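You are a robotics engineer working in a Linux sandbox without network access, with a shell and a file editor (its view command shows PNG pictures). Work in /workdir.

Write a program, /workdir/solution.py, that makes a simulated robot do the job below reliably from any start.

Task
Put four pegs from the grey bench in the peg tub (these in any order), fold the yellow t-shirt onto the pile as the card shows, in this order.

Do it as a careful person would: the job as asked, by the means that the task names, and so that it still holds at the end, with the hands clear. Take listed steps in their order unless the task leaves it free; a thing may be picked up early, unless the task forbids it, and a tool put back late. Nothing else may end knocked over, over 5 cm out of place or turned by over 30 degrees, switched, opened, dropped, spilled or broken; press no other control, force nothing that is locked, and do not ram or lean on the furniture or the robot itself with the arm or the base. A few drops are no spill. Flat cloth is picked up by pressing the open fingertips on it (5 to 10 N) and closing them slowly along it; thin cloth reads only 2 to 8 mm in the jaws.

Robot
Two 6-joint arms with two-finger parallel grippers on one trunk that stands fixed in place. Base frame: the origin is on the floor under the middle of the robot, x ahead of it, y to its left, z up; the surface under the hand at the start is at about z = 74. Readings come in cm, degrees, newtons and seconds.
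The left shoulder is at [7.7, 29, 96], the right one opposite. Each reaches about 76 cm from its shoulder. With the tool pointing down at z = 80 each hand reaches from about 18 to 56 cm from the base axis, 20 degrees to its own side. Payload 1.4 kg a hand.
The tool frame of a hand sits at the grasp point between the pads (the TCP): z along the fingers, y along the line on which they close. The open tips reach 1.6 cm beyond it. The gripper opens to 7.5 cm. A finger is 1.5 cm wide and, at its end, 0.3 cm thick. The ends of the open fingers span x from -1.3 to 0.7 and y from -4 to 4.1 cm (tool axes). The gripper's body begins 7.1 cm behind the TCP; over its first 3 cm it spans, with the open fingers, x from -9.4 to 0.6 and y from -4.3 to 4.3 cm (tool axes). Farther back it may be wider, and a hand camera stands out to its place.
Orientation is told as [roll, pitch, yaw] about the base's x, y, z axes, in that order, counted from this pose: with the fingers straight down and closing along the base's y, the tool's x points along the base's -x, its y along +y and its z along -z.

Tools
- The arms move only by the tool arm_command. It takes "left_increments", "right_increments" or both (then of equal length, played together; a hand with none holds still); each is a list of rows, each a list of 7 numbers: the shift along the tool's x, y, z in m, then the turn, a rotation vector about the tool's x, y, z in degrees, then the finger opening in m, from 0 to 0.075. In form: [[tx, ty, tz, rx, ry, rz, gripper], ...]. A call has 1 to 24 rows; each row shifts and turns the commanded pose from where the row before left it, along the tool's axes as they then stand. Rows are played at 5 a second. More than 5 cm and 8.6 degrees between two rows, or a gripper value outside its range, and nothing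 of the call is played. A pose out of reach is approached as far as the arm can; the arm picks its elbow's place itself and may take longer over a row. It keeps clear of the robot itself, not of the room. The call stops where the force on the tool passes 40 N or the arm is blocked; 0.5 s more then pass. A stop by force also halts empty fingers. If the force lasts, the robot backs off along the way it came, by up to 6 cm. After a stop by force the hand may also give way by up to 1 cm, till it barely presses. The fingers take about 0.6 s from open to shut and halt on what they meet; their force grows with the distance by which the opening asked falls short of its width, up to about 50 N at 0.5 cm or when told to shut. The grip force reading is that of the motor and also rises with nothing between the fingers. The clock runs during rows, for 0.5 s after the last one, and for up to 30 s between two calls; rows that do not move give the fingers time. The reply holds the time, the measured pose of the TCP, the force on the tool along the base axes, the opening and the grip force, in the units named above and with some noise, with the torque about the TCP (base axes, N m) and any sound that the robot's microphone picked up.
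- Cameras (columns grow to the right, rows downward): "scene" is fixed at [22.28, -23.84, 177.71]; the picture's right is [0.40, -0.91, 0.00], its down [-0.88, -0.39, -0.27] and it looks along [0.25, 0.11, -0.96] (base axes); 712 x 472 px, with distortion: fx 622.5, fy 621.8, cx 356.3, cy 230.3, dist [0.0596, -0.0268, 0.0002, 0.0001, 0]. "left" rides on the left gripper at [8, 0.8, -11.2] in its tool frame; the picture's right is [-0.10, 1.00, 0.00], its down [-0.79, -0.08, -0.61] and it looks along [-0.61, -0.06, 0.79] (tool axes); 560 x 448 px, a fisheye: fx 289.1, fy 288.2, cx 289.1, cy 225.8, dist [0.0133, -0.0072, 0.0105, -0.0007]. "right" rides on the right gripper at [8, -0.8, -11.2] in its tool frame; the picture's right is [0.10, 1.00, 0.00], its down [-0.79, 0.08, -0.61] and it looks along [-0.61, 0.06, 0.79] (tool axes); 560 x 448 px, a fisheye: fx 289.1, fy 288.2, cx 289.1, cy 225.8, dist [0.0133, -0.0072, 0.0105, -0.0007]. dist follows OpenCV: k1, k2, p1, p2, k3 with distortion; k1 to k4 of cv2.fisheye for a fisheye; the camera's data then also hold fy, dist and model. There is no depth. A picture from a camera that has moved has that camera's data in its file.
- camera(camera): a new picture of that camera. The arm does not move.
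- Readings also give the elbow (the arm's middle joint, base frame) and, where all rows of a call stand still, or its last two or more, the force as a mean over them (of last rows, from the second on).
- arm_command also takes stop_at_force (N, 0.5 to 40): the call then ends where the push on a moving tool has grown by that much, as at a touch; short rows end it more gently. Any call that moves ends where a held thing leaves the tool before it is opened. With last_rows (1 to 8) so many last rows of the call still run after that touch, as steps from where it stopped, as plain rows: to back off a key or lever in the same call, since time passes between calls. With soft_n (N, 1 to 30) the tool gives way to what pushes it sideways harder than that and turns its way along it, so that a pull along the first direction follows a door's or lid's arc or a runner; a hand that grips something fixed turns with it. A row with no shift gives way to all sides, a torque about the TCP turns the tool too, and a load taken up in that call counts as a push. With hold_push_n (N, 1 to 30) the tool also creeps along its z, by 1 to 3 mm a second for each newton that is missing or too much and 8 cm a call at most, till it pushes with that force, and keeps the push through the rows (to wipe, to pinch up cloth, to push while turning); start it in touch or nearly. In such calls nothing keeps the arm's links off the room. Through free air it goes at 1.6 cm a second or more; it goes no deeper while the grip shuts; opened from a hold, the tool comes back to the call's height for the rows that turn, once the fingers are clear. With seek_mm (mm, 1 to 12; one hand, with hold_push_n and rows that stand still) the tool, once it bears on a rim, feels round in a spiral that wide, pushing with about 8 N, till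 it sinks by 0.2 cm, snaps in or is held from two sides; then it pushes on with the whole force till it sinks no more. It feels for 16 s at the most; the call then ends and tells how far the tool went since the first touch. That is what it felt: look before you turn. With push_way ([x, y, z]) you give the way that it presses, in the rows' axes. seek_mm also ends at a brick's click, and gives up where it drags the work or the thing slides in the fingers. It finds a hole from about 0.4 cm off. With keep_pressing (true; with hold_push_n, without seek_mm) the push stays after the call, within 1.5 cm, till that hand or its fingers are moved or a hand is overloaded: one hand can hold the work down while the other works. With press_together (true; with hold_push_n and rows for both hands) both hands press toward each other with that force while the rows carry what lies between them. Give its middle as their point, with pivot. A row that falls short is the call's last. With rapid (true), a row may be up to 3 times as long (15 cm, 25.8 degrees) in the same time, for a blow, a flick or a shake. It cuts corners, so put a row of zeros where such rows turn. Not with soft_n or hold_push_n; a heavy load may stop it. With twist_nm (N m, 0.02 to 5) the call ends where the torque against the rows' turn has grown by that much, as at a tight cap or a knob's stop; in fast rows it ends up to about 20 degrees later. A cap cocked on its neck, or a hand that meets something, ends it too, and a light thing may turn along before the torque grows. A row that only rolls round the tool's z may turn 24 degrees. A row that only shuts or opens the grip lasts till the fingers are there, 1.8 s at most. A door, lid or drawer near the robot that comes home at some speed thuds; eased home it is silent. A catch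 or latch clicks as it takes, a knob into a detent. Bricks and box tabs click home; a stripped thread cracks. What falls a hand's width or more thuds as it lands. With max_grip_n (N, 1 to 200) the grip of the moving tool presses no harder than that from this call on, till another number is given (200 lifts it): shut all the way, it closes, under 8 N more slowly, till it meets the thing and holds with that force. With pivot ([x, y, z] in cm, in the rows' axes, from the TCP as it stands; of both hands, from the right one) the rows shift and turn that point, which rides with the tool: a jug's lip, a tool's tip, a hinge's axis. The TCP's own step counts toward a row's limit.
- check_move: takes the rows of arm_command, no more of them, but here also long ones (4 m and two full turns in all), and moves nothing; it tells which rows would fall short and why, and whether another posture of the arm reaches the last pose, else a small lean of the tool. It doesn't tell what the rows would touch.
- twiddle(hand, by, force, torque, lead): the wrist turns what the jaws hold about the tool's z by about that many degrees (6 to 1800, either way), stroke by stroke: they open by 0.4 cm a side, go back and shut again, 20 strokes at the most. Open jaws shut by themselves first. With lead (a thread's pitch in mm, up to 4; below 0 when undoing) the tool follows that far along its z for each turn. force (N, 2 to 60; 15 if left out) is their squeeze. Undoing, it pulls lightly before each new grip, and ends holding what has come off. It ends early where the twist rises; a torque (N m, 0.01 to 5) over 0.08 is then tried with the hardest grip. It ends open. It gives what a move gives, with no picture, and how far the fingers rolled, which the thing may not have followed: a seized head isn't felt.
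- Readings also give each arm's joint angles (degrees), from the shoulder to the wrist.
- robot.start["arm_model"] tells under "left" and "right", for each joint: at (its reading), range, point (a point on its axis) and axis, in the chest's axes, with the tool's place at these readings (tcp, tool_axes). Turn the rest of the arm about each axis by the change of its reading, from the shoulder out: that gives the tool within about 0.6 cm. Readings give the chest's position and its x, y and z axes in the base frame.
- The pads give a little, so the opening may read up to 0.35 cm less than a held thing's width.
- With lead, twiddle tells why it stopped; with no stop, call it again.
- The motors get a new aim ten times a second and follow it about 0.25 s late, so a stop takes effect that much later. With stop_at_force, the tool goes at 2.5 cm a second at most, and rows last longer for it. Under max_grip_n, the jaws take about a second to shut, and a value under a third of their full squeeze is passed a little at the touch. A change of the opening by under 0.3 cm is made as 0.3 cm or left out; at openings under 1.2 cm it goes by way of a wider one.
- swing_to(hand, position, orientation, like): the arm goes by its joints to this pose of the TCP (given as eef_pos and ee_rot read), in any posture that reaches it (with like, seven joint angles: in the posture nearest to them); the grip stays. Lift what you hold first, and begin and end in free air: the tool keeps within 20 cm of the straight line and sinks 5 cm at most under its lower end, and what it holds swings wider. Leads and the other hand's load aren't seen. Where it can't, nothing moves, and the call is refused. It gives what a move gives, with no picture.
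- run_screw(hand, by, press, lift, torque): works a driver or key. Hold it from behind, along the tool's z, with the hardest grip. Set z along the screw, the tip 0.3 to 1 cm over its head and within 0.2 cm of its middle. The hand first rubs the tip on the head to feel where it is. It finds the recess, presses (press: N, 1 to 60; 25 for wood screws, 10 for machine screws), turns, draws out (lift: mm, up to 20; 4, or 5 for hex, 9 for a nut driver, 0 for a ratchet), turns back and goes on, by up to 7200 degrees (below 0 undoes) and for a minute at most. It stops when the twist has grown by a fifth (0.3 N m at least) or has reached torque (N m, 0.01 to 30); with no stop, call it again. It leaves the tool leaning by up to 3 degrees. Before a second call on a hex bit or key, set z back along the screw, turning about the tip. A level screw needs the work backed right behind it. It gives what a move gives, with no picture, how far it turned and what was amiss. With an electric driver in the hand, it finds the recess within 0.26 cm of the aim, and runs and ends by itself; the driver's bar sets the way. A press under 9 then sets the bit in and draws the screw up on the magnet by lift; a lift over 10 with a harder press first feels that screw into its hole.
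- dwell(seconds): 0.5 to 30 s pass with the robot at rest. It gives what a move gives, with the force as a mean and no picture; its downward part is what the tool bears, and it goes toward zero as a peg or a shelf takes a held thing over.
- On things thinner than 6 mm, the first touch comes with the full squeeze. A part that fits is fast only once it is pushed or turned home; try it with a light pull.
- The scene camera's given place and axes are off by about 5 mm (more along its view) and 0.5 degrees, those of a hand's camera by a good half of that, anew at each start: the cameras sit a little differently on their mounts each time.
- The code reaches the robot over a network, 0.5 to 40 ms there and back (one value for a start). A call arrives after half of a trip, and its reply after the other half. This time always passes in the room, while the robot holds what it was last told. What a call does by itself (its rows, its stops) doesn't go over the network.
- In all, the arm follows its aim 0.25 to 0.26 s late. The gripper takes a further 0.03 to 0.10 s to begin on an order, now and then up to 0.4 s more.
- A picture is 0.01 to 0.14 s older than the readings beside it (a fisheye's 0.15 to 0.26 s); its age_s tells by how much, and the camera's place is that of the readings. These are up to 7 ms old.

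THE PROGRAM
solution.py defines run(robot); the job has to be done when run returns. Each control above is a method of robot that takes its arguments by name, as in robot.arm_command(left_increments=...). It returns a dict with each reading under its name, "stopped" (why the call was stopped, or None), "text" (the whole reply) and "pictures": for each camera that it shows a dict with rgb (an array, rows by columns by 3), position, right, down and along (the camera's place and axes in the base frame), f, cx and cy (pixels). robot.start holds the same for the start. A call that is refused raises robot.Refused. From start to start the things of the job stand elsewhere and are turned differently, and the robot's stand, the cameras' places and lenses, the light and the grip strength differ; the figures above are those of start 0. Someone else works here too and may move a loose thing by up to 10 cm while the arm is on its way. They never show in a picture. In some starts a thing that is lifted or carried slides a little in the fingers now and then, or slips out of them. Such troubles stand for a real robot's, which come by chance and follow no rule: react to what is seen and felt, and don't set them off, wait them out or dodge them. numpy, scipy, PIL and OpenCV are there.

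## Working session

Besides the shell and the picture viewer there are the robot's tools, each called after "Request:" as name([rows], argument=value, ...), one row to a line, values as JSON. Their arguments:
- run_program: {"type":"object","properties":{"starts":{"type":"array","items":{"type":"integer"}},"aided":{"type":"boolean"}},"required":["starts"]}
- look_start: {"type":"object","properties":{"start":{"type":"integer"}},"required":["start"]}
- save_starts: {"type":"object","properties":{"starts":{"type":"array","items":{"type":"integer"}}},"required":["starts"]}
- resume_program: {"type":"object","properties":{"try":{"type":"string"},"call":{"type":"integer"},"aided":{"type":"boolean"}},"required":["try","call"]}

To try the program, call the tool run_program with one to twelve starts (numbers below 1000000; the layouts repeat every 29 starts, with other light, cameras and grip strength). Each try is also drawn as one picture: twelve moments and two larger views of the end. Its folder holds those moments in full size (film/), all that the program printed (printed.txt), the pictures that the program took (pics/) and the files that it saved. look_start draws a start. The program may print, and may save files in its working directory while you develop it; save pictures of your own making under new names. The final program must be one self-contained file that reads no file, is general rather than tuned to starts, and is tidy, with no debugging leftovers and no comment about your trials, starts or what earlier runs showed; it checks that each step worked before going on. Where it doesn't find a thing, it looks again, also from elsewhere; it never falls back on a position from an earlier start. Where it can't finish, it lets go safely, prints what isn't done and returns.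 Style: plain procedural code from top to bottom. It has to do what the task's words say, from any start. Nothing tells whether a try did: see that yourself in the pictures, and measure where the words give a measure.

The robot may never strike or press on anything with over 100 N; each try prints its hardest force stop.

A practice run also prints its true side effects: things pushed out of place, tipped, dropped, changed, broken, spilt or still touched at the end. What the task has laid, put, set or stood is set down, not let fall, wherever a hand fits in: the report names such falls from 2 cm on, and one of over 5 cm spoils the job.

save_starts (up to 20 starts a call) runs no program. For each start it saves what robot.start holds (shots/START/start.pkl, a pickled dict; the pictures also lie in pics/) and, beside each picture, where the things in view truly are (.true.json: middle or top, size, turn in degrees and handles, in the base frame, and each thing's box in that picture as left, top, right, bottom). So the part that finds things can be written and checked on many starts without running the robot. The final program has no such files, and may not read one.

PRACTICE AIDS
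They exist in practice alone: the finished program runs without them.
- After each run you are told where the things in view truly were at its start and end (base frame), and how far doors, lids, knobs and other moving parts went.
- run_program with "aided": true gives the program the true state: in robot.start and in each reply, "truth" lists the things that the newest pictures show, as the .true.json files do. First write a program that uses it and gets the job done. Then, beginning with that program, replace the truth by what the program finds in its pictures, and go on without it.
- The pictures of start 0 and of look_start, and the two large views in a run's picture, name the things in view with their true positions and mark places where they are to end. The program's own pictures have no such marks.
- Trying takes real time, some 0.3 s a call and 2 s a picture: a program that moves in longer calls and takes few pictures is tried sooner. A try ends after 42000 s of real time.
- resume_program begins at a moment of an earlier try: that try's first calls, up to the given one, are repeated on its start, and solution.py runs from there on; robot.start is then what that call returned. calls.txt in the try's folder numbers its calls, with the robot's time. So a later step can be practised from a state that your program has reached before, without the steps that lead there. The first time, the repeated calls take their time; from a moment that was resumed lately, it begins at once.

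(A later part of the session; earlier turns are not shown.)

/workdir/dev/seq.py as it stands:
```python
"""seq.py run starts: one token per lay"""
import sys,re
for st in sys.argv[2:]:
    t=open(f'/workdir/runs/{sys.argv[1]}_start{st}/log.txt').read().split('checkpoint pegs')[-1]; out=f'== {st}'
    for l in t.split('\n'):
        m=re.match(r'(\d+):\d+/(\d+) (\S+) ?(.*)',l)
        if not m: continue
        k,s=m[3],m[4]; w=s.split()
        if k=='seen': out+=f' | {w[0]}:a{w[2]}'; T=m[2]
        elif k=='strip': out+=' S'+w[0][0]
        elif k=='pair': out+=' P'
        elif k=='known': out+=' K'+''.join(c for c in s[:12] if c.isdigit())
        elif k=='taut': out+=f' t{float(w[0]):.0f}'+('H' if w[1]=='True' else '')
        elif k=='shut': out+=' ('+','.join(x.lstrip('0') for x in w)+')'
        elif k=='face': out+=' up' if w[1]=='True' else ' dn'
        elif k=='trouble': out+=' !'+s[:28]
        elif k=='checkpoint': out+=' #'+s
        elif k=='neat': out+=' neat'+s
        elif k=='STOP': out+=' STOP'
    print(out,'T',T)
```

```bash
cd /workdir; python3 dev/seq.py 052 235 239 240 243 245 246 251 252 255 257 258; python3 dev/stk.py 052 235 240 243 245 246 252 257 258 | cut -c1-210; cat dev/fin2.py
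```

```text
== 235 | 1:a283 Sl (.3) | 2:a566 Sl (.3) | 3:a520 P (.2,.5) t45 | 4:a651 P (.3,.4) t43 | 5:a862 P (.3,.3) t27H | 6:a1212 Sr (.3) | 7:a521 P (.6,.4) t48 | 8:a780 P (.3,.6) t44 | 9:a877 dn (.5,.4) t30H | 10:a1274 #flat (.3) | 11:a1099 (.2) | 12:a972 (.4) | 13:a780 (.4) | 14:a658 #sides (.3,.3) | 15:a360 #hem neat[20.4,19.4] 0.2 90.9 STOP #docked (.8,.6) | 16:a360 neat[21.3,20.1] 0.1 84.4 #pile | 17:a357 T 4435
== 239 | 1:a307 Sl (.1) (.7) Sr (.7) | 2:a455 Sr (.5) | 3:a500 P (.7,.7) t39 | 4:a714 P (.4,.3) t32 | 5:a1064 P (.3,.3) t44 | 6:a913 dn (.2,.2) t26H | 7:a1182 Sl (.4) | 8:a467 P (.6,.7) t38 | 9:a458 P (.6,.2) t34 | 10:a837 P (.7,.2) t38 | 11:a846 P (.3,.4) t47 | 12:a611 Sl (.3) | 13:a481 Sr (.3) | 14:a498 P (.2,.4) t47 | 15:a798 P (.3,.3) t44 | 16:a938 dn (.5,.3) t27H | 17:a1065 K23 (.4,.4) t32H | 18:a997 K23 (.3,.3) t26H | 19:a1052 K23 (.3,.3) t34 | 20:a920 dn (.3,.0) (.3,.3) t28H | 21:a1236 #flat (.3) | 22:a1138 (.5) | 23:a1057 (.3) | 24:a897 (.2) | 25:a751 #sides (.4,.3) | 26:a414 #hem neat[21.9,21.1] 0.2 89.5 | 27:a432 Sl (.7) Sl (.6) | 28:a404 Sr (.5) | 29:a479 P (.6,.4) t44 | 30:a782 P (.3,.6) T 8376
== 240 | 1:a311 Sr (.7) Sr (.3) | 2:a500 Sr (.3) | 3:a546 P (.3,.5) t48 | 4:a759 P (.4,.7) t43 | 5:a854 dn (.3,.2) t31H | 6:a1351 #flat (.3) | 7:a1146 (.5) | 8:a1009 (.3) | 9:a812 (.4) | 10:a666 #sides (.3,.2) | 11:a367 #hem neat[22.2,18.0] 0.6 91.7 #docked (.5,.6) | 12:a360 neat[21.4,19.0] 0.1 88.6 #pile | 13:a363 | 14:a360 T 3478
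== 243 | 1:a297 Sr (.4) | 2:a440 Sr (.2) | 3:a671 P (.3,.4) t48 | 4:a771 P (.7,.3) t45 | 5:a952 dn (.2,.3) t32H | 6:a1301 #flat (.3) | 7:a1114 (.4) | 8:a987 (.3) | 9:a817 (.3) | 10:a670 #sides (.3,.2) | 11:a369 #hem neat[21.5,18.7] 0.4 91.8 #docked (.5,.5) | 12:a365 neat[20.9,20.2] 0.3 86.6 #pile | 13:a355 T 3046
== 245 | 1:a304 Sr (.1) (.5) | 2:a372 Sr (.3) | 3:a446 P (.4,.7) t46 | 4:a691 P (.4,.7) t33 | 5:a938 dn (.6,.4) t29H | 6:a1180 K23 (.5,.4) t40 | 7:a908 dn (.3,.4) t31H | 8:a1361 #flat (.3) | 9:a1187 (.2) | 10:a1010 (.2) | 11:a810 (.2) | 12:a688 #sides (.4,.2) | 13:a373 #hem neat[21.2,19.5] 0.4 90.5 #docked (.7,.6) | 14:a374 neat[21.2,20.2] -0.1 87.4 #pile | 15:a373 T 4093
== 246 | 1:a309 Sr (.2) | 2:a415 Sr (.6) | 3:a592 P (.3,.4) t48 | 4:a885 P (.3,.4) t44 | 5:a913 dn (.3,.0) (.3,.4) t30H | 6:a1343 #flat (.2) | 7:a1211 (.4) | 8:a1054 (.3) | 9:a894 (.4) | 10:a715 #sides (.3,.2) | 11:a377 #hem neat[21.5,19.0] 0.6 92.5 #docked (.3,.5) | 12:a378 neat[21.4,20.6] 0.7 86.0 #pile | 13:a401 | 14:a408 T 3132
== 251 | 1:a301 Sr (.2) | 2:a516 Sr (.3) | 3:a579 P (.3,.5) t44 STOP !stopped in row 12 (left hand | 4:a728 Sr (.5) | 5:a398 Sr (.4) | 6:a549 P (.5,.6) t41 | 7:a537 P (.2,.3) t31H | 8:a1099 Sr (.4) | 9:a505 P (.4,.4) t48 STOP !stopped in row 12 (left hand | 10:a673 Sr (.5) | 11:a459 P (.6,.5) t47 STOP | 12:a570 P (.5,.4) t46 | 13:a984 dn (.3,.4) t31H | 14:a1225 Sr (.3) | 15:a430 P (.6,.4) t46 | 16:a810 P (.4,.6) t42 | 17:a881 dn (.3,.3) STOP !stopped in row 14 (left hand Sl | 18:a451 P (.3,.6) t47 | 19:a704 P (.7,.3) t45 T 5671
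== 252 | 1:a301 Sr (.2) | 2:a497 Sr (.2) | 3:a655 P (.3,.3) t50 | 4:a885 P (.3,.4) t45 | 5:a934 dn (.3,.2) t30H | 6:a1177 #flat (.4) | 7:a1032 (.2) STOP | 8:a960 (.2) | 9:a795 (.2) | 10:a667 #sides (.2,.2) | 11:a323 #hem neat[19.2,18.0] 0.1 93.4 #docked (.3,.5) | 12:a395 neat[23.1,20.0] 0.4 85.9 #pile | 13:a395 T 2823
== 255 | 1:a303 Sr (.2) | 2:a475 Sr (.4) | 3:a561 P (.3,.4) t50 | 4:a933 P (.3,.3) t45 | 5:a981 dn (.4,.2) t31H | 6:a1253 #flat (.2) | 7:a1131 (.2) | 8:a1023 (.3) | 9:a863 (.2) | 10:a698 #sides (.3,.2) | 11:a379 #hem neat[21.5,20.5] 0.1 86.1 | 12:a396 Sr (.7) Sr (.3) | 13:a545 Sr (.0) (.4) | 14:a502 P (.3,.4) t50 | 15:a864 P (.3,.4) t42 | 16:a868 P (.4,.4) t48 | 17:a508 P (.4,.4) t44 | 18:a651 Sl (.2) | 19:a709 P (.3,.3) t49 | 20:a816 P (.4,.4) t41 | 21:a890 dn (.2,.2) t30H | 22:a1249 Sr (.4) | 23:a524 P (.8,.4) t47 | 24:a800 P (.4,.7) t48 | 25:a927 dn (.5,.0) (.3,.4) t30H | 26:a1321 #flat (.3) | 27:a1131 (.4) | 28:a994 (.3) | 29:a823 (.4) | 30:a691 #sides (.3,.3) | 31:a359 #hem neat[21.1,18.8] 0.6 90.5 T 7152
== 257 | 1:a305 Sr (.3) | 2:a385 Sr (.7) Sr (.2) | 3:a496 P (.3,.3) t43 | 4:a777 P (.2,.0) (.2,.4) t44 | 5:a892 P (.2,.3) t50 | 6:a751 P (.4,.4) t44 | 7:a832 P (.2,.4) t28H | 8:a1095 Sr (.5) | 9:a522 P (.2,.3) t43 | 10:a777 P (.3,.6) t44 | 11:a897 dn (.3,.3) t28H | 12:a1290 #flat (.4) | 13:a1127 (.3) | 14:a997 (.3) | 15:a825 (.3) | 16:a678 #sides (.2,.3) | 17:a359 #hem neat[20.7,18.7] 0.3 93.1 #docked (.6,.6) | 18:a376 neat[21.2,19.8] 0.9 89.6 #pile | 19:a368 | 20:a372 T 4924
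== 258 | 1:a305 Sr (.4) | 2:a512 Sr (.6) | 3:a656 P (.3,.2) t49 | 4:a418 P (.4,.3) t33 | 5:a1086 up K21 (.7,.3) t44 | 6:a855 P (.3,.3) t44 | 7:a916 dn (.3,.3) t30H | 8:a1219 #flat (.2) | 9:a1058 (.3) | 10:a1029 (.2) | 11:a833 (.3) | 12:a723 #sides (.2,.2) | 13:a368 #hem neat[20.0,19.9] 0.5 92.4 #docked (.6,.5) | 14:a412 neat[22.7,20.5] 0.5 89.0 #pile | 15:a414 | 16:a411 T 3944
== 235
    625:986/4049 dock [45.2,-36.0] 15.0 49.8 3.2 40
    628:999/4060 dragged right [46.1,-50.3] [-0.9,16.0] 20.0 [0.5,-0.9,0.8]
  slid g[45.9, -36.0] -4 blue[-0.1 -1.3] -3
    640:1012/4073 STOP stopped in row 4 (right hand): the force on the tool passed its limit at 40 N (the readings are from after the stop); the commanded pose is now the mea
    642:1015/4077 dragged right [45.9,-35.3] [-1.8,-2.1] 20.0 [0.0,0.7,0.2]
  slid g[45.2, -37.2] -2 blue[-0.2 -1.1] -2
    651:1024/4087 dragged right [45.2,-36.5] [0.3,2.3] 18.0 [0.4,-0.4,0.6]
  slid g[45.3, -35.4] 8 blue[ 0.2 -0.3] -3
    664:1038/4101 dragged right [45.3,-34.7] [-0.1,-3.1] 6.3 [-0.3,0.5,0.6]
  slid g[44.9, -37.6] 12 blue[ 0.2 -0.1] -3
    684:1069/4338 laid [0.4,-0.4,0.7] [0.4,0.1,0.6] 0.8 0.6
  stack g[44.9, -37.6] 12 blue[ 0.2 -0.1] -3 c[-2.7 -0.7] N[ 8.3 -0.2]z78.9 top82.8 [  8.8 -11.7] [6.4 8.4] [-12.7   6.4] [-10.6  -9.1]
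    695:1086/4388 off [-1.2,-1.0] 7.3 True
    698:1094/4425 pushed right [25.4,46.1,101.3,37.1,111.5,-77.8] 256.0 [44.7,-50.8,-14.0] [0.2,0.0,0.1]
  stack g[44.9, -51.9] -16 blue[-0.1 -0.8] -2 c[-2.6 -0.6] N[ 8.4 -0.1]z78.9 top82.9 [7.7 7.4] [-12.7   6.2] [-10.4  -9.2] [  9.  -11.6]
    706:1104/4435 pile now [45.2,-50.9,-13.0,20.9,17.2]
== 240
    510:821/2957 dock [45.0,-25.2] 0.0 50.6 4.0 40
    514:836/2970 dragged right [46.3,-52.9] [-0.7,16.0] 16.8 [0.8,-2.0,1.0]
  slid g[47.2, -38.8] 2 blue[-0.1 -0.9] -2
    522:846/2982 dragged right [46.5,-38.7] [-1.6,15.2] -3.7 [-0.3,-1.7,0.9]
  slid g[45.1, -25.5] 0 blue[-0.1 -1. ] -3
    541:876/3210 laid [0.4,-0.3,0.3] [0.3,-0.4,0.3] 0.4 0.6
  stack g[45.1, -25.4] 0 blue[-0.1 -1.1] -3 c[-0.6 -0.2] N[11.8 -1.3]z78.0 top82.1 [11.6  6.5] [-9.7  8.7] [-10.4  -8.7] [10.7 -9.9]
    551:896/3395 off [0.3,-0.4] 1.7 True
    554:904/3425 pushed right [37.5,64.4,64.4,65.0,107.3,-50.3] 284.0 [45.9,-39.1,14.0] [-0.2,0.1,-0.2]
  stack g[46.5, -38.9] 13 blue[ 0.3 -0.1] -3 c[-0.6 -0.1] N[11.7 -1.2]z78.0 top82.1 [10.6 -9.8] [11.6  6.6] [-9.6  8.9] [-10.5  -8.6]
    562:913/3434 pile now [45.5,-38.8,13.0,21.0,17.8]
    565:922/3467 pushed right [22.4,45.8,102.0,36.0,111.7,-79.8] 262.0 [46.2,-52.8,-8.0] [0.3,0.1,0.0]
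  stack g[47.2, -52.8] -10 blue[-0.  -1.1] -1 c[-0.6 -0.1] N[11.8 -1.1]z77.9 top82.1 [11.6  6.7] [-9.7  8.8] [-10.3  -8.7] [10.8 -9.8]
    573:931/3478 pile now [46.4,-52.4,-10.0,21.0,17.8]
== 243
    492:777/2739 dock [43.5,-31.0] 5.0 42.5 3.9 40
    496:790/2750 dragged right [44.6,-47.5] [-1.1,16.0] -20.0 [-0.4,-1.1,0.7]
  slid g[44.6, -32.5] 13 blue[ 0.1 -0.3] -3
    515:818/2951 laid [0.6,-0.0,0.5] [0.2,0.1,0.4] 0.5 0.4
  stack g[44.6, -32.5] 13 blue[ 0.1 -0.3] -3 c[-0.2 -1.1] N[11.7 -1.4]z78.3 top82.3 [  9.3 -12.5] [11.3  7.2] [-10.    7.3] [-9.8 -8.9]
    526:834/2998 off [0.5,-1.3] 0.7 True
    529:842/3037 pushed right [33.4,45.0,103.7,39.3,110.6,-68.1] 290.0 [47.1,-45.9,20.0] [-0.0,-0.0,0.4]
  stack g[48.7, -45.9] 19 blue[ 0.1 -0. ] -1 c[-0.1 -1.2] N[11.7 -1.6]z78.2 top82.2 [  9.2 -12.7] [11.5  7.2] [-10.    7.2] [-9.8 -9. ]
    537:853/3046 pile now [47.0,-46.2,20.0,21.4,17.8]
== 245
    575:919/3556 dock [46.5,-34.5] 25.0 29.6 2.8 40
    580:934/3569 dragged right [51.0,-48.2] [-5.0,15.2] -3.4 [1.3,-1.3,0.8]
  slid g[47.8, -34.9] 24 blue[-0.2 -0.9] -2
    597:966/3904 laid [0.4,0.2,0.9] [0.1,0.3,0.4] 0.6 0.6
  stack g[47.8, -34.9] 24 blue[-0.2 -0.9] -2 c[-0.9  0.3] N[10.8 -1.4]z78.3 top82.4 [ 10.7 -10. ] [9.3 8.2] [-10.    9.4] [-10.1  -8.6]
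    608:987/4041 off [-0.6,-0.4] 0.0 True
    611:996/4075 pushed right [29.0,40.8,112.1,28.1,112.0,-87.3] 289.6 [52.8,-47.0,19.6] [-0.1,-0.0,0.4]
  stack g[53.2, -47.9] 17 blue[-0.   0.2] 1 c[-0.9  0.1] N[10.8 -1.7]z78.3 top82.4 [ 10.4 -10.3] [9.4 8. ] [-10.    9.3] [-10.3  -8.7]
    619:1006/4093 pile now [52.8,-47.3,18.6,21.5,17.6]
== 246
    506:738/2722 dock [43.8,-24.8] 0.0 40.4 3.0 40
    509:750/2732 dragged right [43.2,-48.8] [0.3,16.0] -7.5 [-0.2,-0.9,0.4]
  slid g[44.2, -35.1] -2 blue[-0.2 -6.7] 0
    519:761/2742 dragged right [43.3,-34.6] [0.5,11.7] 0.0 [0.2,-0.3,0.6]
  slid g[44.9, -24.7] -2 blue[ -0.3 -10.8] 0
    538:791/2931 laid [0.5,0.0,-0.0] [0.6,0.0,0.8] 0.3 0.5
  stack g[44.8, -24.7] -2 blue[ -0.2 -10.8] 0 c[0.3 0.7] N[11.9 -1.4]z77.8 top82.8 [ 7.9 14.1] [-9.2 10. ] [-9.4 -8.4] [10.2 -9.9]
    548:806/2983 off [-0.0,0.4] 4.3 False
    551:814/3036 pushed right [37.2,67.6,57.9,68.2,107.4,-50.7] 264.0 [43.2,-36.6,-6.0] [0.1,0.2,0.0]
  stack g[43.7, -38.0] -9 blue[ 0.1 -7.4] 1 c[0.4 0.2] N[12.  -1.7]z77.5 top81.8 [ 8.3 13.1] [-9.1  9.6] [-9.4 -9.2] [10.8 -9.6]
    559:823/3061 pile now [43.1,-38.2,-9.0,21.8,17.5]
    562:830/3109 pushed right [21.5,53.9,85.8,51.9,108.8,-57.6] 276.0 [42.8,-48.2,6.0] [0.0,0.1,-0.0]
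  stack g[42.2, -49.3] -1 blue[ 0.6 -0.3] 0 c[ 0.4 -0.2] N[11.9 -2. ]z77.5 top81.7 [ 7.7 13.2] [-9.3  9.3] [-9.2 -9.6] [10.9 -9.9]
    570:840/3132 pile now [41.8,-49.6,0.0,21.8,17.5]
== 252
    495:753/2463 dock [48.2,-31.8] 20.0 25.2 2.1 40
    499:766/2475 dragged right [52.9,-44.6] [-5.2,14.5] 1.9 [1.1,-1.4,0.9]
  slid g[50.3, -31.3] 21 blue[-0.1 -0.7] -3
    516:794/2738 laid [0.6,0.2,0.7] [0.2,0.3,0.4] 0.3 0.4
  stack g[50.3, -31.3] 21 blue[-0.1 -0.7] -3 c[ 0.5 -1.2] N[11.5  2.6]z78.1 top82.2 [12.1 -9.7] [10.6  9. ] [-10.    8.1] [-9.9 -8.5]
    527:811/2783 off [1.0,-1.0] -3.5 True
    530:820/2811 pushed right [31.2,48.6,96.3,38.7,111.7,-80.5] 285.4 [53.6,-44.5,15.4] [0.1,0.0,0.2]
  stack g[55.0, -44.5] 14 blue[ 0.1 -0.1] 0 c[ 0.6 -1.3] N[11.7  2.6]z78.0 top82.2 [ 12.3 -10. ] [11.6  8. ] [-9.9  8. ] [-9.9 -8.7]
    541:832/2823 pile now [53.8,-44.8,16.4,21.5,17.7]
== 257
    692:1082/4526 dock [43.2,-25.0] 0.0 46.7 3.4 40
    697:1100/4541 dragged right [47.4,-49.8] [-2.6,15.8] -20.0 [1.0,-1.5,0.8]
  slid g[46.3, -35.9] 4 blue[ 0.2 -0.7] -2
    705:1109/4552 dragged right [45.4,-35.3] [-2.5,12.1] -7.4 [0.2,-1.4,0.8]
  slid g[43.7, -25.9] -1 blue[-0.1 -1.1] -3
    724:1144/4804 laid [0.5,-0.2,0.5] [0.6,0.1,0.3] 0.6 0.5
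  stack g[43.7, -25.9] -1 blue[-0.1 -1.1] -3 c[-1.2 -0.1] N[8.9 0.6]z78.3 top82.1 [9.2 8.3] [-11.    8.5] [-11.   -7.7] [  8.7 -10.7]
    737:1162/4867 off [-0.4,-0.2] -1.2 True
    740:1170/4888 pushed right [38.4,61.3,70.8,62.0,107.1,-49.4] 283.0 [44.1,-38.4,13.0] [-0.1,0.5,-0.1]
  stack g[44.9, -38.2] 11 blue[ 0.2 -0.1] -2 c[-1.2 -0.2] N[8.9 0.6]z78.3 top82.1 [  8.7 -10.8] [9.1 8.2] [-11.    8.5] [-11.   -7.7]
    748:1180/4896 pile now [43.8,-38.1,12.0,21.0,17.8]
    751:1188/4915 pushed right [25.1,41.8,110.1,33.3,111.4,-76.0] 288.0 [46.9,-49.6,18.0] [-0.1,0.4,-0.2]
  stack g[47.8, -49.3] 16 blue[ 0.1 -0.2] -2 c[-1.2 -0.2] N[9.  0.4]z78.3 top82.1 [  8.6 -10.9] [9.2 8.2] [-11.    8.6] [-11.1  -7.8]
    759:1198/4924 pile now [46.9,-49.3,17.0,21.0,17.8]
== 258
    588:936/3488 dock [47.0,-34.8] 25.0 48.5 3.5 40
    593:952/3501 dragged right [51.5,-58.1] [-3.0,15.7] 20.0 [2.7,-2.2,1.2]
  slid g[52.0, -44.7] 6 blue[ 0.1 -0.6] -3
    601:963/3514 dragged right [50.9,-44.0] [-4.6,10.9] 20.0 [2.6,-1.8,0.9]
  slid g[49.6, -35.1] 23 blue[-0.2 -0.9] -2
    617:988/3729 laid [1.1,-0.0,1.5] [0.3,0.3,0.1] 0.5 0.5
  stack g[49.5, -35.1] 23 blue[-0.1 -0.9] -2 c[-0.6 -0.3] N[10.9  2.7]z78.3 top82.0 [10.5 -9.8] [9.9 8.8] [-10.1   8.7] [-9.1 -9.4]
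    628:1009/3856 off [-0.0,-1.1] 1.4 False
    631:1018/3890 pushed right [28.0,44.4,104.6,31.5,112.0,-88.4] 272.6 [51.6,-46.1,2.6] [-0.1,0.1,-0.3]
  stack g[52.5, -46.4] 0 blue[ 0.  -0.6] -1 c[-0.6 -0.3] N[11.   2.6]z78.3 top82.0 [10.5 -9.8] [9.9 8.7] [-10.1   8.8] [-9.6 -9. ]
    639:1028/3901 pile now [51.8,-45.5,3.6,22.1,18.1]
    642:1036/3932 pushed right [10.7,58.0,77.0,47.9,111.8,-82.3] 267.6 [51.9,-57.5,-2.4] [-0.1,0.3,-0.2]
  stack g[52.5, -57.6] -5 blue[-0. -1.] -2 c[-0.6 -0.4] N[11.   2.6]z78.3 top82.0 [10.   8.7] [-10.1   8.8] [-9.2 -9.3] [10.5 -9.8]
    653:1048/3944 pile now [51.8,-56.8,-1.4,22.1,18.1]
"""fin2.py run starts: sides, packet and FIRST stack"""
from off import *
run=sys.argv[1]; ims=[]; H=64; Z=2
for st in sys.argv[2:]:
    L=open(f'runs/{run}_start{st}/log.txt').read().split('\n'); n=0; want={}
    for l in L:
        m=re.match(r'\S+ seen (\d+)',l)
        if m: n=int(m[1])
        m=re.match(r'\S+ checkpoint (flat|sides|hem)',l)
        if m: want[m[1]]=n
        if re.match(r'\S+ stack',l): want.setdefault('stack',n)
    row=[]
    for n in want.values():
        im,m,t,call=pickle.loads(zlib.decompress(open(f'runs/{run}_start{st}/top{n:02d}.pkl','rb').read())); r,c=np.argwhere(m).mean(0).astype(int)
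        h=112 if m.sum()*CELL**2>520 else H
        im=np.pad(im,((h,h),(h,h),(0,0)))[r:r+2*h,c:c+2*h]; S=200; z=S/2/h; im=cv2.resize(im,(S,S),interpolation=cv2.INTER_AREA if z<1 else cv2.INTER_CUBIC)
        cv2.putText(im,f"{st}/{n} z{t.get('top_z')}",(2,12),0,.4,(255,255,255),1); row.append(im)
    ims+=row+[np.zeros((200,200,3),np.uint8)]*(4-len(row))
save(ims,8)
```

```bash
cd /workdir; wc src/*.py; cat dev/hooks.py; cat dev/mk.sh; ls runs | tail -15
```

```text
   488   2709  21228 src/a_core.py
   263   1534  12313 src/b_sight.py
   124    805   6095 src/c_bench.py
   209   1351  10445 src/d_pegs.py
   599   3943  30069 src/e_cloth.py
   190   1311   9928 src/f_fold.py
   314   1962  15743 src/g_pile.py
  2187  13615 105821 total


import time, pickle, zlib, traceback
T0 = time.time()
CALLS = [0]
LIMIT = 8400


def log(*a):
    with open('log.txt', 'a') as f:
        print(f"{CALLS[0]}:{state['reply'].get('time', 0):.0f}/{time.time()-T0:.0f}", *[str(np.round(x, 1).tolist()).replace(', ', ',') if isinstance(x, (np.ndarray, np.floating, float)) else x for x in a], file=f)


def true(name):
    return [t for t in state.get('truth') or state['reply'].get('truth') or [] if t['name'] == name]


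def keep(colours):
    state['kept'] = n = state.get('kept', 0) + 1
    t = (true('yellow t-shirt') or [{}])[0]
    log('seen', n, 'area', int(state['shirt'].sum() * CELL ** 2), t.get('lies_open'), t.get('top_z'))
    with open(f'top{n:02d}.pkl', 'wb') as f:
        f.write(zlib.compress(pickle.dumps((np.clip(np.exp(colours) * 130, 0, 255).astype(np.uint8), state['shirt'], t, CALLS[0]))))


def checkpoint(name):
    log('checkpoint', name)
    with open(f'ck_{name}.pkl', 'wb') as f:
        f.write(zlib.compress(pickle.dumps({k: (v.astype(np.float16) if k == 'card' else v) for k, v in state.items() if k not in ('robot', 'reply', 'views', 'heights', 'free', 'free_of_tub', 'obstacles')})))


class Counted:
    def __init__(s, robot): s.r = robot; s.start = robot.start; s.Refused = robot.Refused
    def __getattr__(s, name):
        def call(**k):
            CALLS[0] += 1
            if time.time() - T0 > LIMIT: raise TimeoutError
            return getattr(s.r, name)(**k)
        return call


def tell(tag):
    log(tag, *[(n[7:11], np.round(t['centre'], 1).tolist(), t.get('yaw'), t.get('top_z'), t.get('corners')) for n in ('folded green t-shirt', 'folded blue t-shirt', 'yellow t-shirt') for t in true(n)])
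#!/bin/bash
# mk.sh [extra dev files...] : src/*.py + hooks + extras -> solution.py
cd /workdir; cat src/*.py dev/hooks.py $(for e in "$@"; do echo dev/$e.py; done) > solution.py; python3 -c "import ast;ast.parse(open('solution.py').read())"; date
049_start224
050_start224
051_start224
052_start235
052_start238
052_start239
052_start240
052_start243
052_start245
052_start246
052_start251
052_start252
052_start255
052_start257
052_start258
```

```bash
cd /workdir; cat src/a_core.py
```

```text
"""Put four pegs in the tub, then fold the yellow t-shirt onto the pile as the card shows.

Lengths are in cm and angles in degrees, in the base frame. Arm postures are six joint angles.
"""
import itertools
from contextlib import suppress

import cv2
import numpy as np
from scipy import ndimage, optimize
from scipy.spatial.transform import Rotation

HANDS = ("left", "right")
OTHER = {"left": "right", "right": "left"}
BASE = {"left": np.array([6.0, 30.0, 96.0]), "right": np.array([6.0, -30.0, 96.0])}
PLATE = np.array([16.7, 44.0, 86.0])
JOINT_LOW = np.array([-140.0, -80.0, 18.0, -85.0, 8.0, -115.0])
JOINT_HIGH = np.array([140.0, 112.0, 170.0, 84.0, 172.0, 115.0])
TUCKED = np.array([0.0, 92.0, 76.0, 90.0, 0.0])
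ALL_ROUND = np.arange(-180, 180, 5.0)
UP = np.array([0.0, 0.0, 1.0])
DOWN = np.diag([-1.0, 1.0, -1.0])
BENCH = 74.0
PEG_SEEN = BENCH + 1.0
TUB_HEIGHT = 4.5
TUB_RADIUS = 5.6
TUB_SEEN = BENCH + 3.6
PILE_SEEN = BENCH + 3.5
CARD_SLOPE = 2.7
PEGS = 4
PEG_OPENING = 3.6
LENGTH, BREADTH = 43.5, 30.6
FOLDED = np.array([22.0, 18.0])
PINCH = 3.5
THICK = 0.45
PRESS = 0.65
HEM_SHIFT = 37.0
AT_HEM, AT_SLEEVE = 7.6, 8.7
DRAG_PRESS = 1.0
WIDE = 7.4
FOLD_TRIES = 5

# What the hand hides in the picture of its own camera.
SHUT_FINGERS = np.array([[284, 184], [306, 184], [372, 285], [384, 322], [425, 332], [425, 448], [150, 448],
                         [150, 332], [200, 322], [214, 285]])
OPEN_FINGERS = np.array([[205, 170], [390, 165], [505, 305], [480, 448], [110, 448], [95, 315]])

# Top views of the bench are images on this grid: rows run toward the robot, columns to its right.
CELL = 0.25
GRID_X, GRID_Y = np.meshgrid(np.arange(100, -25, -CELL), np.arange(75, -100, -CELL), indexing="ij")
GRID = np.stack([GRID_X, GRID_Y], -1)

# Balls that cover the hand (tool frame) and the arm as they are, and as the robot keeps them off its other arm.
HAND_BALLS = np.array([[-1.5, 2.5, -3], [-1.5, -2.5, -3], [-7.5, 2.5, -9], [-7.5, -2.5, -9], [-1.5, 2.5, -9],
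                       [-1.5, -2.5, -9], [8.3, 0, -11.6], [3.5, 0, -12], [-4.45, 0, -13]])
BALL_RADII = np.array([2.0] * 8 + [4.5] * 10)
ZONE_BALLS = np.array([[-1, 4.8, -1.2], [-1, -4.8, -1.2], [-9.6, 6.4, -8.9], [-9.6, -6.4, -8.9], [-0.6, 6.7, -10.4],
                       [-0.6, -6.7, -10.4], [-4.4, 3.6, -17.8], [-4.4, -3.6, -17.8], [8.9, 0, -13], [-8.4, 0, -19.8]])
ZONE_RADII = np.array([1.5, 1.5, 1.6, 1.6, 1.3, 1.3, 3.2, 3.2, 1.9, 4.6, 2.9, 5.7, 4.8, 4.8, 4.8, 9, 6, 5, 5])
ON_ROBOT = 3

# Places and turns of the pile for which its way home is worked out, its rim, and how the hand may lean to push it.
PILE_PLACES = np.moveaxis(np.mgrid[-6:76:2, -88:8:2, -60:61:6], 0, -1).astype(float)
PILE_RIM = np.array(list(itertools.product((-11, 0, 11), (-9, 0, 9))), float)
PUSH_LEANS = np.stack([np.linspace(-22, -43, 8), np.linspace(46, 60, 8)])

state = {}


class Trouble(Exception):
    """A step could not be planned or did not work."""


# ---------------------------------------------------------------- geometry

def vec(*values):
    return np.array(values, float)


def norm(v):
    return np.linalg.norm(v, axis=-1)


def unit(angle):
    return np.stack([np.cos(np.radians(angle)), np.sin(np.radians(angle))], -1)


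def heading(v):
    return np.degrees(np.arctan2(v[..., 1], v[..., 0]))


def wrap(angle, period=360):
    return (angle + period / 2) % period - period / 2


def short_of(room, margin):
    return np.clip(margin - room, 0, None)


def at(xy, z):
    """Points with these ground positions and heights."""
    xy, z = np.broadcast_arrays(np.asarray(xy, float), np.asarray(z, float)[..., None])
    return np.concatenate([xy, z[..., :1]], -1)


def turned(rotvec):
    rotvec = np.asarray(rotvec, float)
    return Rotation.from_rotvec(rotvec.reshape(-1, 3), degrees=True).as_matrix().reshape(rotvec.shape + (3,))


def placed(shape, origin, angle):
    """A flat shape, its first axis turned to this angle and its origin put there; one for each origin."""
    origin, angle = np.asarray(origin)[..., None, :], np.asarray(angle)[..., None]
    return origin + shape[:, :1] * unit(angle) + shape[:, 1:] * unit(angle + 90)


def cell(xy):
    row = np.clip(np.rint((GRID_X[0, 0] - xy[..., 0]) / CELL), 0, GRID_X.shape[0] - 1)
    column = np.clip(np.rint((GRID_Y[0, 0] - xy[..., 1]) / CELL), 0, GRID_X.shape[1] - 1)
    return np.nan_to_num(row).astype(int), np.nan_to_num(column).astype(int)


def depth(mask):
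    """For each cell, how far it lies inside the mask; below zero outside of it."""
    inside = cv2.distanceTransform(mask.astype(np.uint8), cv2.DIST_L2, 5)
    outside = cv2.distanceTransform((~mask).astype(np.uint8), cv2.DIST_L2, 5)
    return np.clip(np.where(mask, inside - 0.5, 0.5 - outside) * CELL, -200, 200)


def opened(mask, radius):
    return depth(depth(mask) > radius) > -radius


def closed(mask, radius):
    return depth(depth(mask) > -radius) > radius


def patches(mask, least):
    """The connected parts of a mask with at least this area, the largest first."""
    count, labels, stats, _ = cv2.connectedComponentsWithStats(mask.astype(np.uint8))
    order = sorted(range(1, count), key=lambda k: -stats[k, 4])
    return [labels == k for k in order if stats[k, 4] * CELL ** 2 >= least]


# ---------------------------------------------------------------- the arms

def tool(yaw, tilt=0.0, toward=None):
    """Tool axes: fingers down, turned by yaw, then tilted so that they point toward that heading."""
    yaw, tilt, toward = np.broadcast_arrays(yaw, tilt, yaw if toward is None else toward)
    return turned(at(unit(toward - 90.0), 0) * tilt[..., None]) @ turned(UP * yaw[..., None]) @ DOWN


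def bearing(hand, xy):
    return heading(np.asarray(xy)[..., :2] - BASE[hand][:2])


def chain(hand, joints):
    """TCP, tool axes and the places of shoulder, elbow, wrist and last joint."""
    base, shoulder, elbow, pitch, swing, roll = np.moveaxis(np.radians(joints), -1, 0)[..., None]
    out = np.concatenate([np.cos(base), np.sin(base), 0 * base], -1)
    side = np.cross(UP, out)
    upper, fore, link = (out * np.sin(t) + UP * np.cos(t)
                         for t in (shoulder, shoulder + elbow - 0.2402, shoulder + elbow + pitch))
    places = [BASE[hand] + 2 * out]
    for length, way in ((26.4, upper), (25.22, fore), (7.41, link)):
        places.append(places[-1] + length * way)
    z = link * np.sin(swing) + side * np.cos(swing)
    x = np.cross(side, link)
    x = x * np.cos(roll) + np.cross(z, x) * np.sin(roll)
    return places[-1] + 16.6 * z + 4.45 * x, np.stack([x, np.cross(z, x), z], -1), places


def pose_of(hand, joints):
    return chain(hand, joints)[:2]


def solve(hand, tcp, axes, limited=True):
    """The joints that give this pose; NaN where there are none."""
    x, z = axes[..., 0], axes[..., 2]
    last = tcp - 16.6 * z - 4.45 * x - BASE[hand]
    base = heading(last)
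    out, side = at(unit(base), 0), at(unit(base + 90), 0)
    pitch = np.arctan2((z * out).sum(-1), z[..., 2]) % (2 * np.pi)
    far = (last * out).sum(-1) - 2 - 7.41 * np.sin(pitch)
    high = last[..., 2] - 7.41 * np.cos(pitch)
    bend = np.arccos(np.clip((far ** 2 + high ** 2 - 26.4 ** 2 - 25.22 ** 2) / (2 * 26.4 * 25.22), -1, 1))
    shoulder = np.arctan2(far, high) - np.arctan2(25.22 * np.sin(bend), 26.4 + 25.22 * np.cos(bend))
    unrolled = np.cross(side, out * np.sin(pitch)[..., None] + UP * np.cos(pitch)[..., None])
    roll = np.arctan2((x * np.cross(z, unrolled)).sum(-1), (x * unrolled).sum(-1))
    swing = np.arccos(np.clip((z * side).sum(-1), -1, 1))
    joints = np.degrees(np.stack([np.radians(base), shoulder, bend + 0.2402, pitch - shoulder - bend - 0.2402,
                                  swing, roll], -1))
    if limited:
        motors = joints - state["offsets"][hand]
        beyond = (np.minimum(motors, joints) < JOINT_LOW) | (np.maximum(motors, joints) > JOINT_HIGH)
        stretched = (bend < 0.2) | (motors[..., 2] < state["straightest"][hand])
        joints[beyond.any(-1) | stretched | (motors[..., 2] - motors[..., 1] > 175)] = np.nan
    return joints


def balls(hand, joints, cover=HAND_BALLS):
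    """Middles of the balls that cover a hand and its arm."""
    tcp, axes, (shoulder, elbow, wrist, last) = chain(hand, joints)
    arm = [last, wrist] + [wrist + (elbow - wrist) * k for k in (0.25, 0.5, 0.75, 1)]
    arm += [elbow + (shoulder - elbow) * k for k in (0.33, 0.67, 1)]
    return np.concatenate([tcp[..., None, :] + cover @ np.swapaxes(axes, -1, -2), np.stack(arm, -2)], -2)


def on_plate(points):
    """Whether these places are over the robot's own top plate."""
    return (points[..., 0] < PLATE[0]) & (abs(points[..., 1]) < PLATE[1])


def set_heights(heights):
    """Keep a map of how high things stand, widened for each size of ball."""
    heights = np.where(on_plate(GRID), np.maximum(heights, PLATE[2] + 1.5), heights)
    state["heights"] = {}
    for radius in set(BALL_RADII):
        disc = cv2.getStructuringElement(cv2.MORPH_ELLIPSE, (2 * int(radius / CELL) + 1,) * 2)
        state["heights"][radius] = cv2.dilate(heights.astype(np.float32), disc)


def headroom(hand, joints):
    """How far the hand and arm, but for the fingertips, stay above everything; below zero if out of reach."""
    middles = balls(hand, joints)
    room = [middles[..., k, 2] - radius - state["heights"][radius][cell(middles[..., k, :])]
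            for k, radius in enumerate(BALL_RADII[:-ON_ROBOT])]
    as_read = balls(hand, joints - state["offsets"][hand], ZONE_BALLS)[..., :-ON_ROBOT, :]
    as_read[..., 1] = abs(as_read[..., 1])
    off_plate = (norm(np.maximum(as_read - PLATE, 0)) - ZONE_RADII[:-ON_ROBOT]).min(-1)
    return np.nan_to_num(np.minimum(np.min(room, 0), 4 * (off_plate - 0.7)), nan=-99)


def leeway(hand, joints, other=None):
    """How far the whole hand and arm stay off everything, the other arm included."""
    other = aim_joints(OTHER[hand]) if other is None else other
    tcp = pose_of(hand, joints)[0]
    tips = tcp[..., 2] - 2.6 - state["heights"][4.5][cell(tcp)]
    apart = gap({hand: joints, OTHER[hand]: other}) - 2.5
    return np.nan_to_num(np.min([headroom(hand, joints), tips, apart], 0), nan=-99)


def gap(joints):
    """How far the two arms stay apart, both truly and by their motors' readings."""
    gaps = []
    for read in (0, 1):
        left, right = (balls(hand, joints[hand] - read * state["offsets"][hand], ZONE_BALLS) for hand in HANDS)
        apart = norm(left[..., :, None, :] - right[..., None, :, :]) - ZONE_RADII - ZONE_RADII[:, None]
        gaps.append(apart.min((-1, -2)) + 2 * (1 - read))
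    return np.nan_to_num(np.minimum(*gaps), nan=-99)


def postures(hand, tcp, yaw, margin=0.3):
    """For each point, joints that put the TCP there, as upright and as near to this yaw as they can; else NaN."""
    tilts = np.r_[np.arange(0, 50, 3.0), np.arange(50, 111, 6.0), -8, -16, -24, 10, 20, 30, 40, 50]
    inward = np.arange(len(tilts)) >= len(tilts) - 5
    facing = bearing(hand, tcp)[..., None]
    roll = np.clip(wrap(np.asarray(yaw)[..., None] - facing), -105, 105)
    joints = solve(hand, tcp[..., None, :], tool(facing + roll, tilts, np.where(inward, 180, facing)))
    cost = np.where(headroom(hand, joints) > margin, abs(tilts) + 2 * short_of(joints[..., 2], 30), np.inf)
    best = np.take_along_axis(joints, cost.argmin(-1)[..., None, None], -2)[..., 0, :]
    return np.where(np.isfinite(cost.min(-1))[..., None], best, np.nan)


def tip_drop(axes, opening):
    """How far the lowest fingertip is under the TCP."""
    x, y, z = np.moveaxis(axes[..., 2, :], -1, 0)
    return np.maximum(0.8 * x, -0.7 * x) + abs(y) * (opening / 2 + 0.2) - 1.6 * z


def choices(*options):
    """Every combination of these options, as one flat array for each."""
    return [grid.ravel().astype(float) for grid in np.meshgrid(*options)]


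def read_pose(hand):
    reply = state["reply"]
    axes = Rotation.from_euler("xyz", reply[hand + "_ee_rot"], degrees=True).as_matrix() @ DOWN
    return vec(*reply[hand + "_eef_pos"]), axes


def read_joints(hand):
    """Where the joints truly are."""
    return solve(hand, *read_pose(hand), limited=False) + state["offsets"][hand]


def aim_joints(hand):
    """Where the joints were last told to be."""
    return solve(hand, *state["aim"][hand], limited=False) + state["offsets"][hand]


def aim_point(hand):
    return pose_of(hand, aim_joints(hand))[0]


def lag(hand):
    """How far the TCP stays off its aim."""
    return pose_of(hand, read_joints(hand))[0] - aim_point(hand)


def width(hand):
    return state["reply"][hand + "_width"]


def holds(hand):
    return width(hand) > 0.05 and state["opening"][hand] == 0


# ---------------------------------------------------------------- moving

def between(ways, shares):
    """Postures at these places along a list of postures, counted in steps of the list."""
    return np.stack([np.interp(shares, np.arange(len(ways)), joint) for joint in np.transpose(ways)], -1)


def paced(ways, step):
    """Rows of postures for each hand that follow its way at an even speed, the hands in step."""
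    count = len(next(iter(ways.values()))) - 1
    shares = np.linspace(0, count, 30 * count + 1)
    effort = np.full(len(shares) - 1, 1e-6)
    for hand, way in ways.items():
        tcp, axes = pose_of(hand, between(way, shares))
        turn = Rotation.from_matrix(np.swapaxes(axes[:-1], 1, 2) @ axes[1:]).magnitude()
        effort = np.max([effort, norm(np.diff(tcp, axis=0)) / step, np.degrees(turn) / 7.9], 0)
    total = np.concatenate([[0], np.cumsum(effort)])
    shares = np.interp(np.linspace(0, total[-1], int(np.ceil(total[-1])) + 1)[1:], total, shares)
    return {hand: between(way, shares) for hand, way in ways.items()}


def move(*legs, step=4.6, opening=None, rest=0, **options):
    """Play legs of {hand: postures to pass}, with the fingers going to this opening, then rest some rows."""
    ways = {hand: [aim_joints(hand)] for hand in legs[0]}
    for leg in legs:
        for hand, rows in paced({h: [ways[h][-1], *leg[h]] for h in leg}, step).items():
            ways[hand] += list(rows)
    ways = {hand: np.array(way[1:] + way[-1:] * rest) for hand, way in ways.items()}
    if opening is not None:
        state["opening"].update(dict.fromkeys(ways, opening))
    while len(next(iter(ways.values()))):
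        rows = {hand + "_increments": rows_through(hand, way[:24]) for hand, way in ways.items()}
        ways = {hand: way[24:] for hand, way in ways.items()}
        reply = state["reply"] = state["robot"].arm_command(**rows, **options)
        if reply["stopped"] or "out of reach" in reply["text"]:
            log("STOP", reply["stopped"], [l for l in reply["text"].split("\n") if "reach" in l], *map(aim_joints, ways))  #dev
            state["adrift"] |= set(ways)
            if reply["stopped"] or max(norm(lag(hand)) for hand in ways) > 3.5:
                take_stock()
                raise Trouble(reply["stopped"] or "a move fell short")


def take_stock():
    """After a stop, go on from where the hands are. An arm near full stretch reads false forces, so keep it more bent."""
    for hand in HANDS:
        state["aim"][hand] = read_pose(hand)
        elbow = solve(hand, *read_pose(hand), limited=False)[2]
        if elbow < 38:
            state["straightest"][hand] = max(state["straightest"][hand], elbow + 3)
    state["adrift"] = set(HANDS)


def rows_through(hand, way):
    """The rows that take a hand from its aim through these postures, the last of which becomes its aim."""
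    rows = []
    for goal in zip(*pose_of(hand, way - state["offsets"][hand])):
        (tcp, axes), state["aim"][hand] = state["aim"][hand], goal
        turn = Rotation.from_matrix(axes.T @ goal[1]).as_rotvec(degrees=True)
        rows.append(np.r_[(goal[0] - tcp) @ axes / 100, turn, state["opening"][hand] / 100].tolist())
    return rows


def anchor(hand):
    """Tell a hand its aim outright, as rows that fall short leave the robot with another aim than the program's."""
    tcp, axes = state["aim"][hand]
    angles = Rotation.from_matrix(axes @ DOWN).as_euler("xyz", degrees=True)
    try:
        state["reply"] = state["robot"].swing_to(hand=hand, position=tcp.tolist(), orientation=angles.tolist(),
                                                 like=list(state["reply"][hand + "_joint angles"]))
        state["adrift"].discard(hand)
    except state["robot"].Refused:
        state["aim"][hand] = read_pose(hand)
    log("anchor", hand, hand in state["adrift"], lag(hand))  #dev


def grip(hands, opening, rest=0, **options):
    move({hand: [aim_joints(hand)] for hand in hands}, opening=opening, rest=rest, **options)


def tilted(hand, tcp, axes):
    """The joints for these poses, with the tool tilted outward as far as it must be; NaN where that does not help."""
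    tilts = turned(at(unit(bearing(hand, tcp) - 90), 0)[..., None, :] * np.arange(0, 60, 2.0)[:, None])
    options = solve(hand, tcp[..., None, :], tilts @ axes[..., None, :, :])
    first = np.isnan(options[..., 0]).argmin(-1)
    return np.take_along_axis(options, first[..., None, None], -2)[..., 0, :]


def raised(hand, joints, rise):
    """The posture that much straight above this one; None if there is none."""
    tcp, axes = pose_of(hand, joints)
    joints = tilted(hand, tcp + UP * rise, axes)
    return None if np.isnan(joints[0]) else joints


def route(hand, start, goal, other):
    """Legs of a way between two postures that is clear of the room and of the other arm; None if there is none."""
    ends = [pose_of(hand, joints)[0] for joints in (start, goal)]
    tucked = [np.r_[joints[0], TUCKED] for joints in (start, goal)]
    best = -np.inf, None
    for height, detour in itertools.product((0, 83, 88, 95), ([], tucked, tucked[:1], tucked[1:])):
        lifts = [raised(hand, joints, max(0, height - tcp[2])) for joints, tcp in zip((start, goal), ends)]
        if any(lift is None for lift in lifts):
            continue
        rooms = leeway(hand, between([lifts[0], *detour, lifts[1]], np.linspace(0, len(detour) + 1, 60)), other)
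        room = (rooms + short_of(rooms[0], 0).clip(0, 6) * np.interp(np.arange(60), (8, 24), (1, 0))).min()
        if room > best[0] + 0.3:
            best = room, [lifts[0]], detour + [lifts[1]], [goal]
        if best[0] > 1.5:
            break
    if best[0] < min(0, gap({hand: start, OTHER[hand]: other}) - 2.5) - 0.5:
        return None
    legs = []
    for leg in best[1:]:
        if abs(leg[-1] - start).max() > 0.01 or len(leg) > 1:
            legs.append({hand: leg})
        start = leg[-1]
    return legs or [{hand: [goal]}]


def parked(hand):
    return np.r_[60 if hand == "left" else -75, TUCKED]


def travel(goals, opening=None, rest=0):
    """Take the hands to these postures one after the other, by way of their parking places if need be."""
    free = sorted((hand for hand in HANDS if not holds(hand)), key=lambda hand: hand in goals)
    aside = [[(hand, parked(hand)) for hand in hands] for count in range(3)
             for hands in itertools.permutations(free, count)]
    stops = 0
    for first, then in itertools.product(aside, itertools.permutations(goals.items())):
        for hand in sorted(state["adrift"]):
            anchor(hand)
        places, trips = {hand: aim_joints(hand) for hand in HANDS}, []
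        for hand, goal in first + list(then):
            trips.append(route(hand, places[hand], goal, places[OTHER[hand]]))
            places[hand] = goal
            if trips[-1] is None:
                break
        else:
            with suppress(Trouble):
                for legs in trips:
                    move(*legs, opening=opening if list(legs[0])[0] in goals else None, rest=rest)
                return
            stops += 1
            if stops == 3:
                break
    raise Trouble("there is no clear way for the hands")


def rise(hands, height):
    """Lift these hands straight up, as far as they can go."""
    goals = {}
    for hand in hands:
        lifts = (raised(hand, aim_joints(hand), height * share) for share in (1, 0.6, 0.3))
        goals[hand] = [next((lift for lift in lifts if lift is not None), aim_joints(hand))]
    with suppress(Trouble):
        move(goals)


def park(hand):
    """Take a hand out of the way, to its own side."""
    if abs(parked(hand) - aim_joints(hand)).max() > 8:
        travel({hand: parked(hand)})


def wake(robot):
    state.clear()
    state.update(robot=robot, reply=robot.start, offsets={}, skew={}, tint={}, mount={}, adrift=set())
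    state.update(misses=dict.fromkeys(HANDS, 0), straightest=dict.fromkeys(HANDS, 25.0))
    for hand in HANDS:
        state["offsets"][hand], state["skew"][hand], state["tint"][hand] = np.zeros(6), np.zeros(3), np.zeros(3)
        tcp, axes = read_pose(hand)
        picture = robot.start["pictures"][hand]
        state["mount"][hand] = (picture["position"] - tcp) @ axes, axes.T @ frame_of(picture)
    state["aim"] = {hand: read_pose(hand) for hand in HANDS}
    state["opening"] = {hand: min(width(hand), 7.5) for hand in HANDS}
    far = np.min([norm(GRID - BASE[hand][:2]) for hand in HANDS], 0)
    set_heights(np.clip(BENCH + CARD_SLOPE * np.maximum(far - 54, GRID_X - 58), BENCH + 7, BENCH + 27))
```

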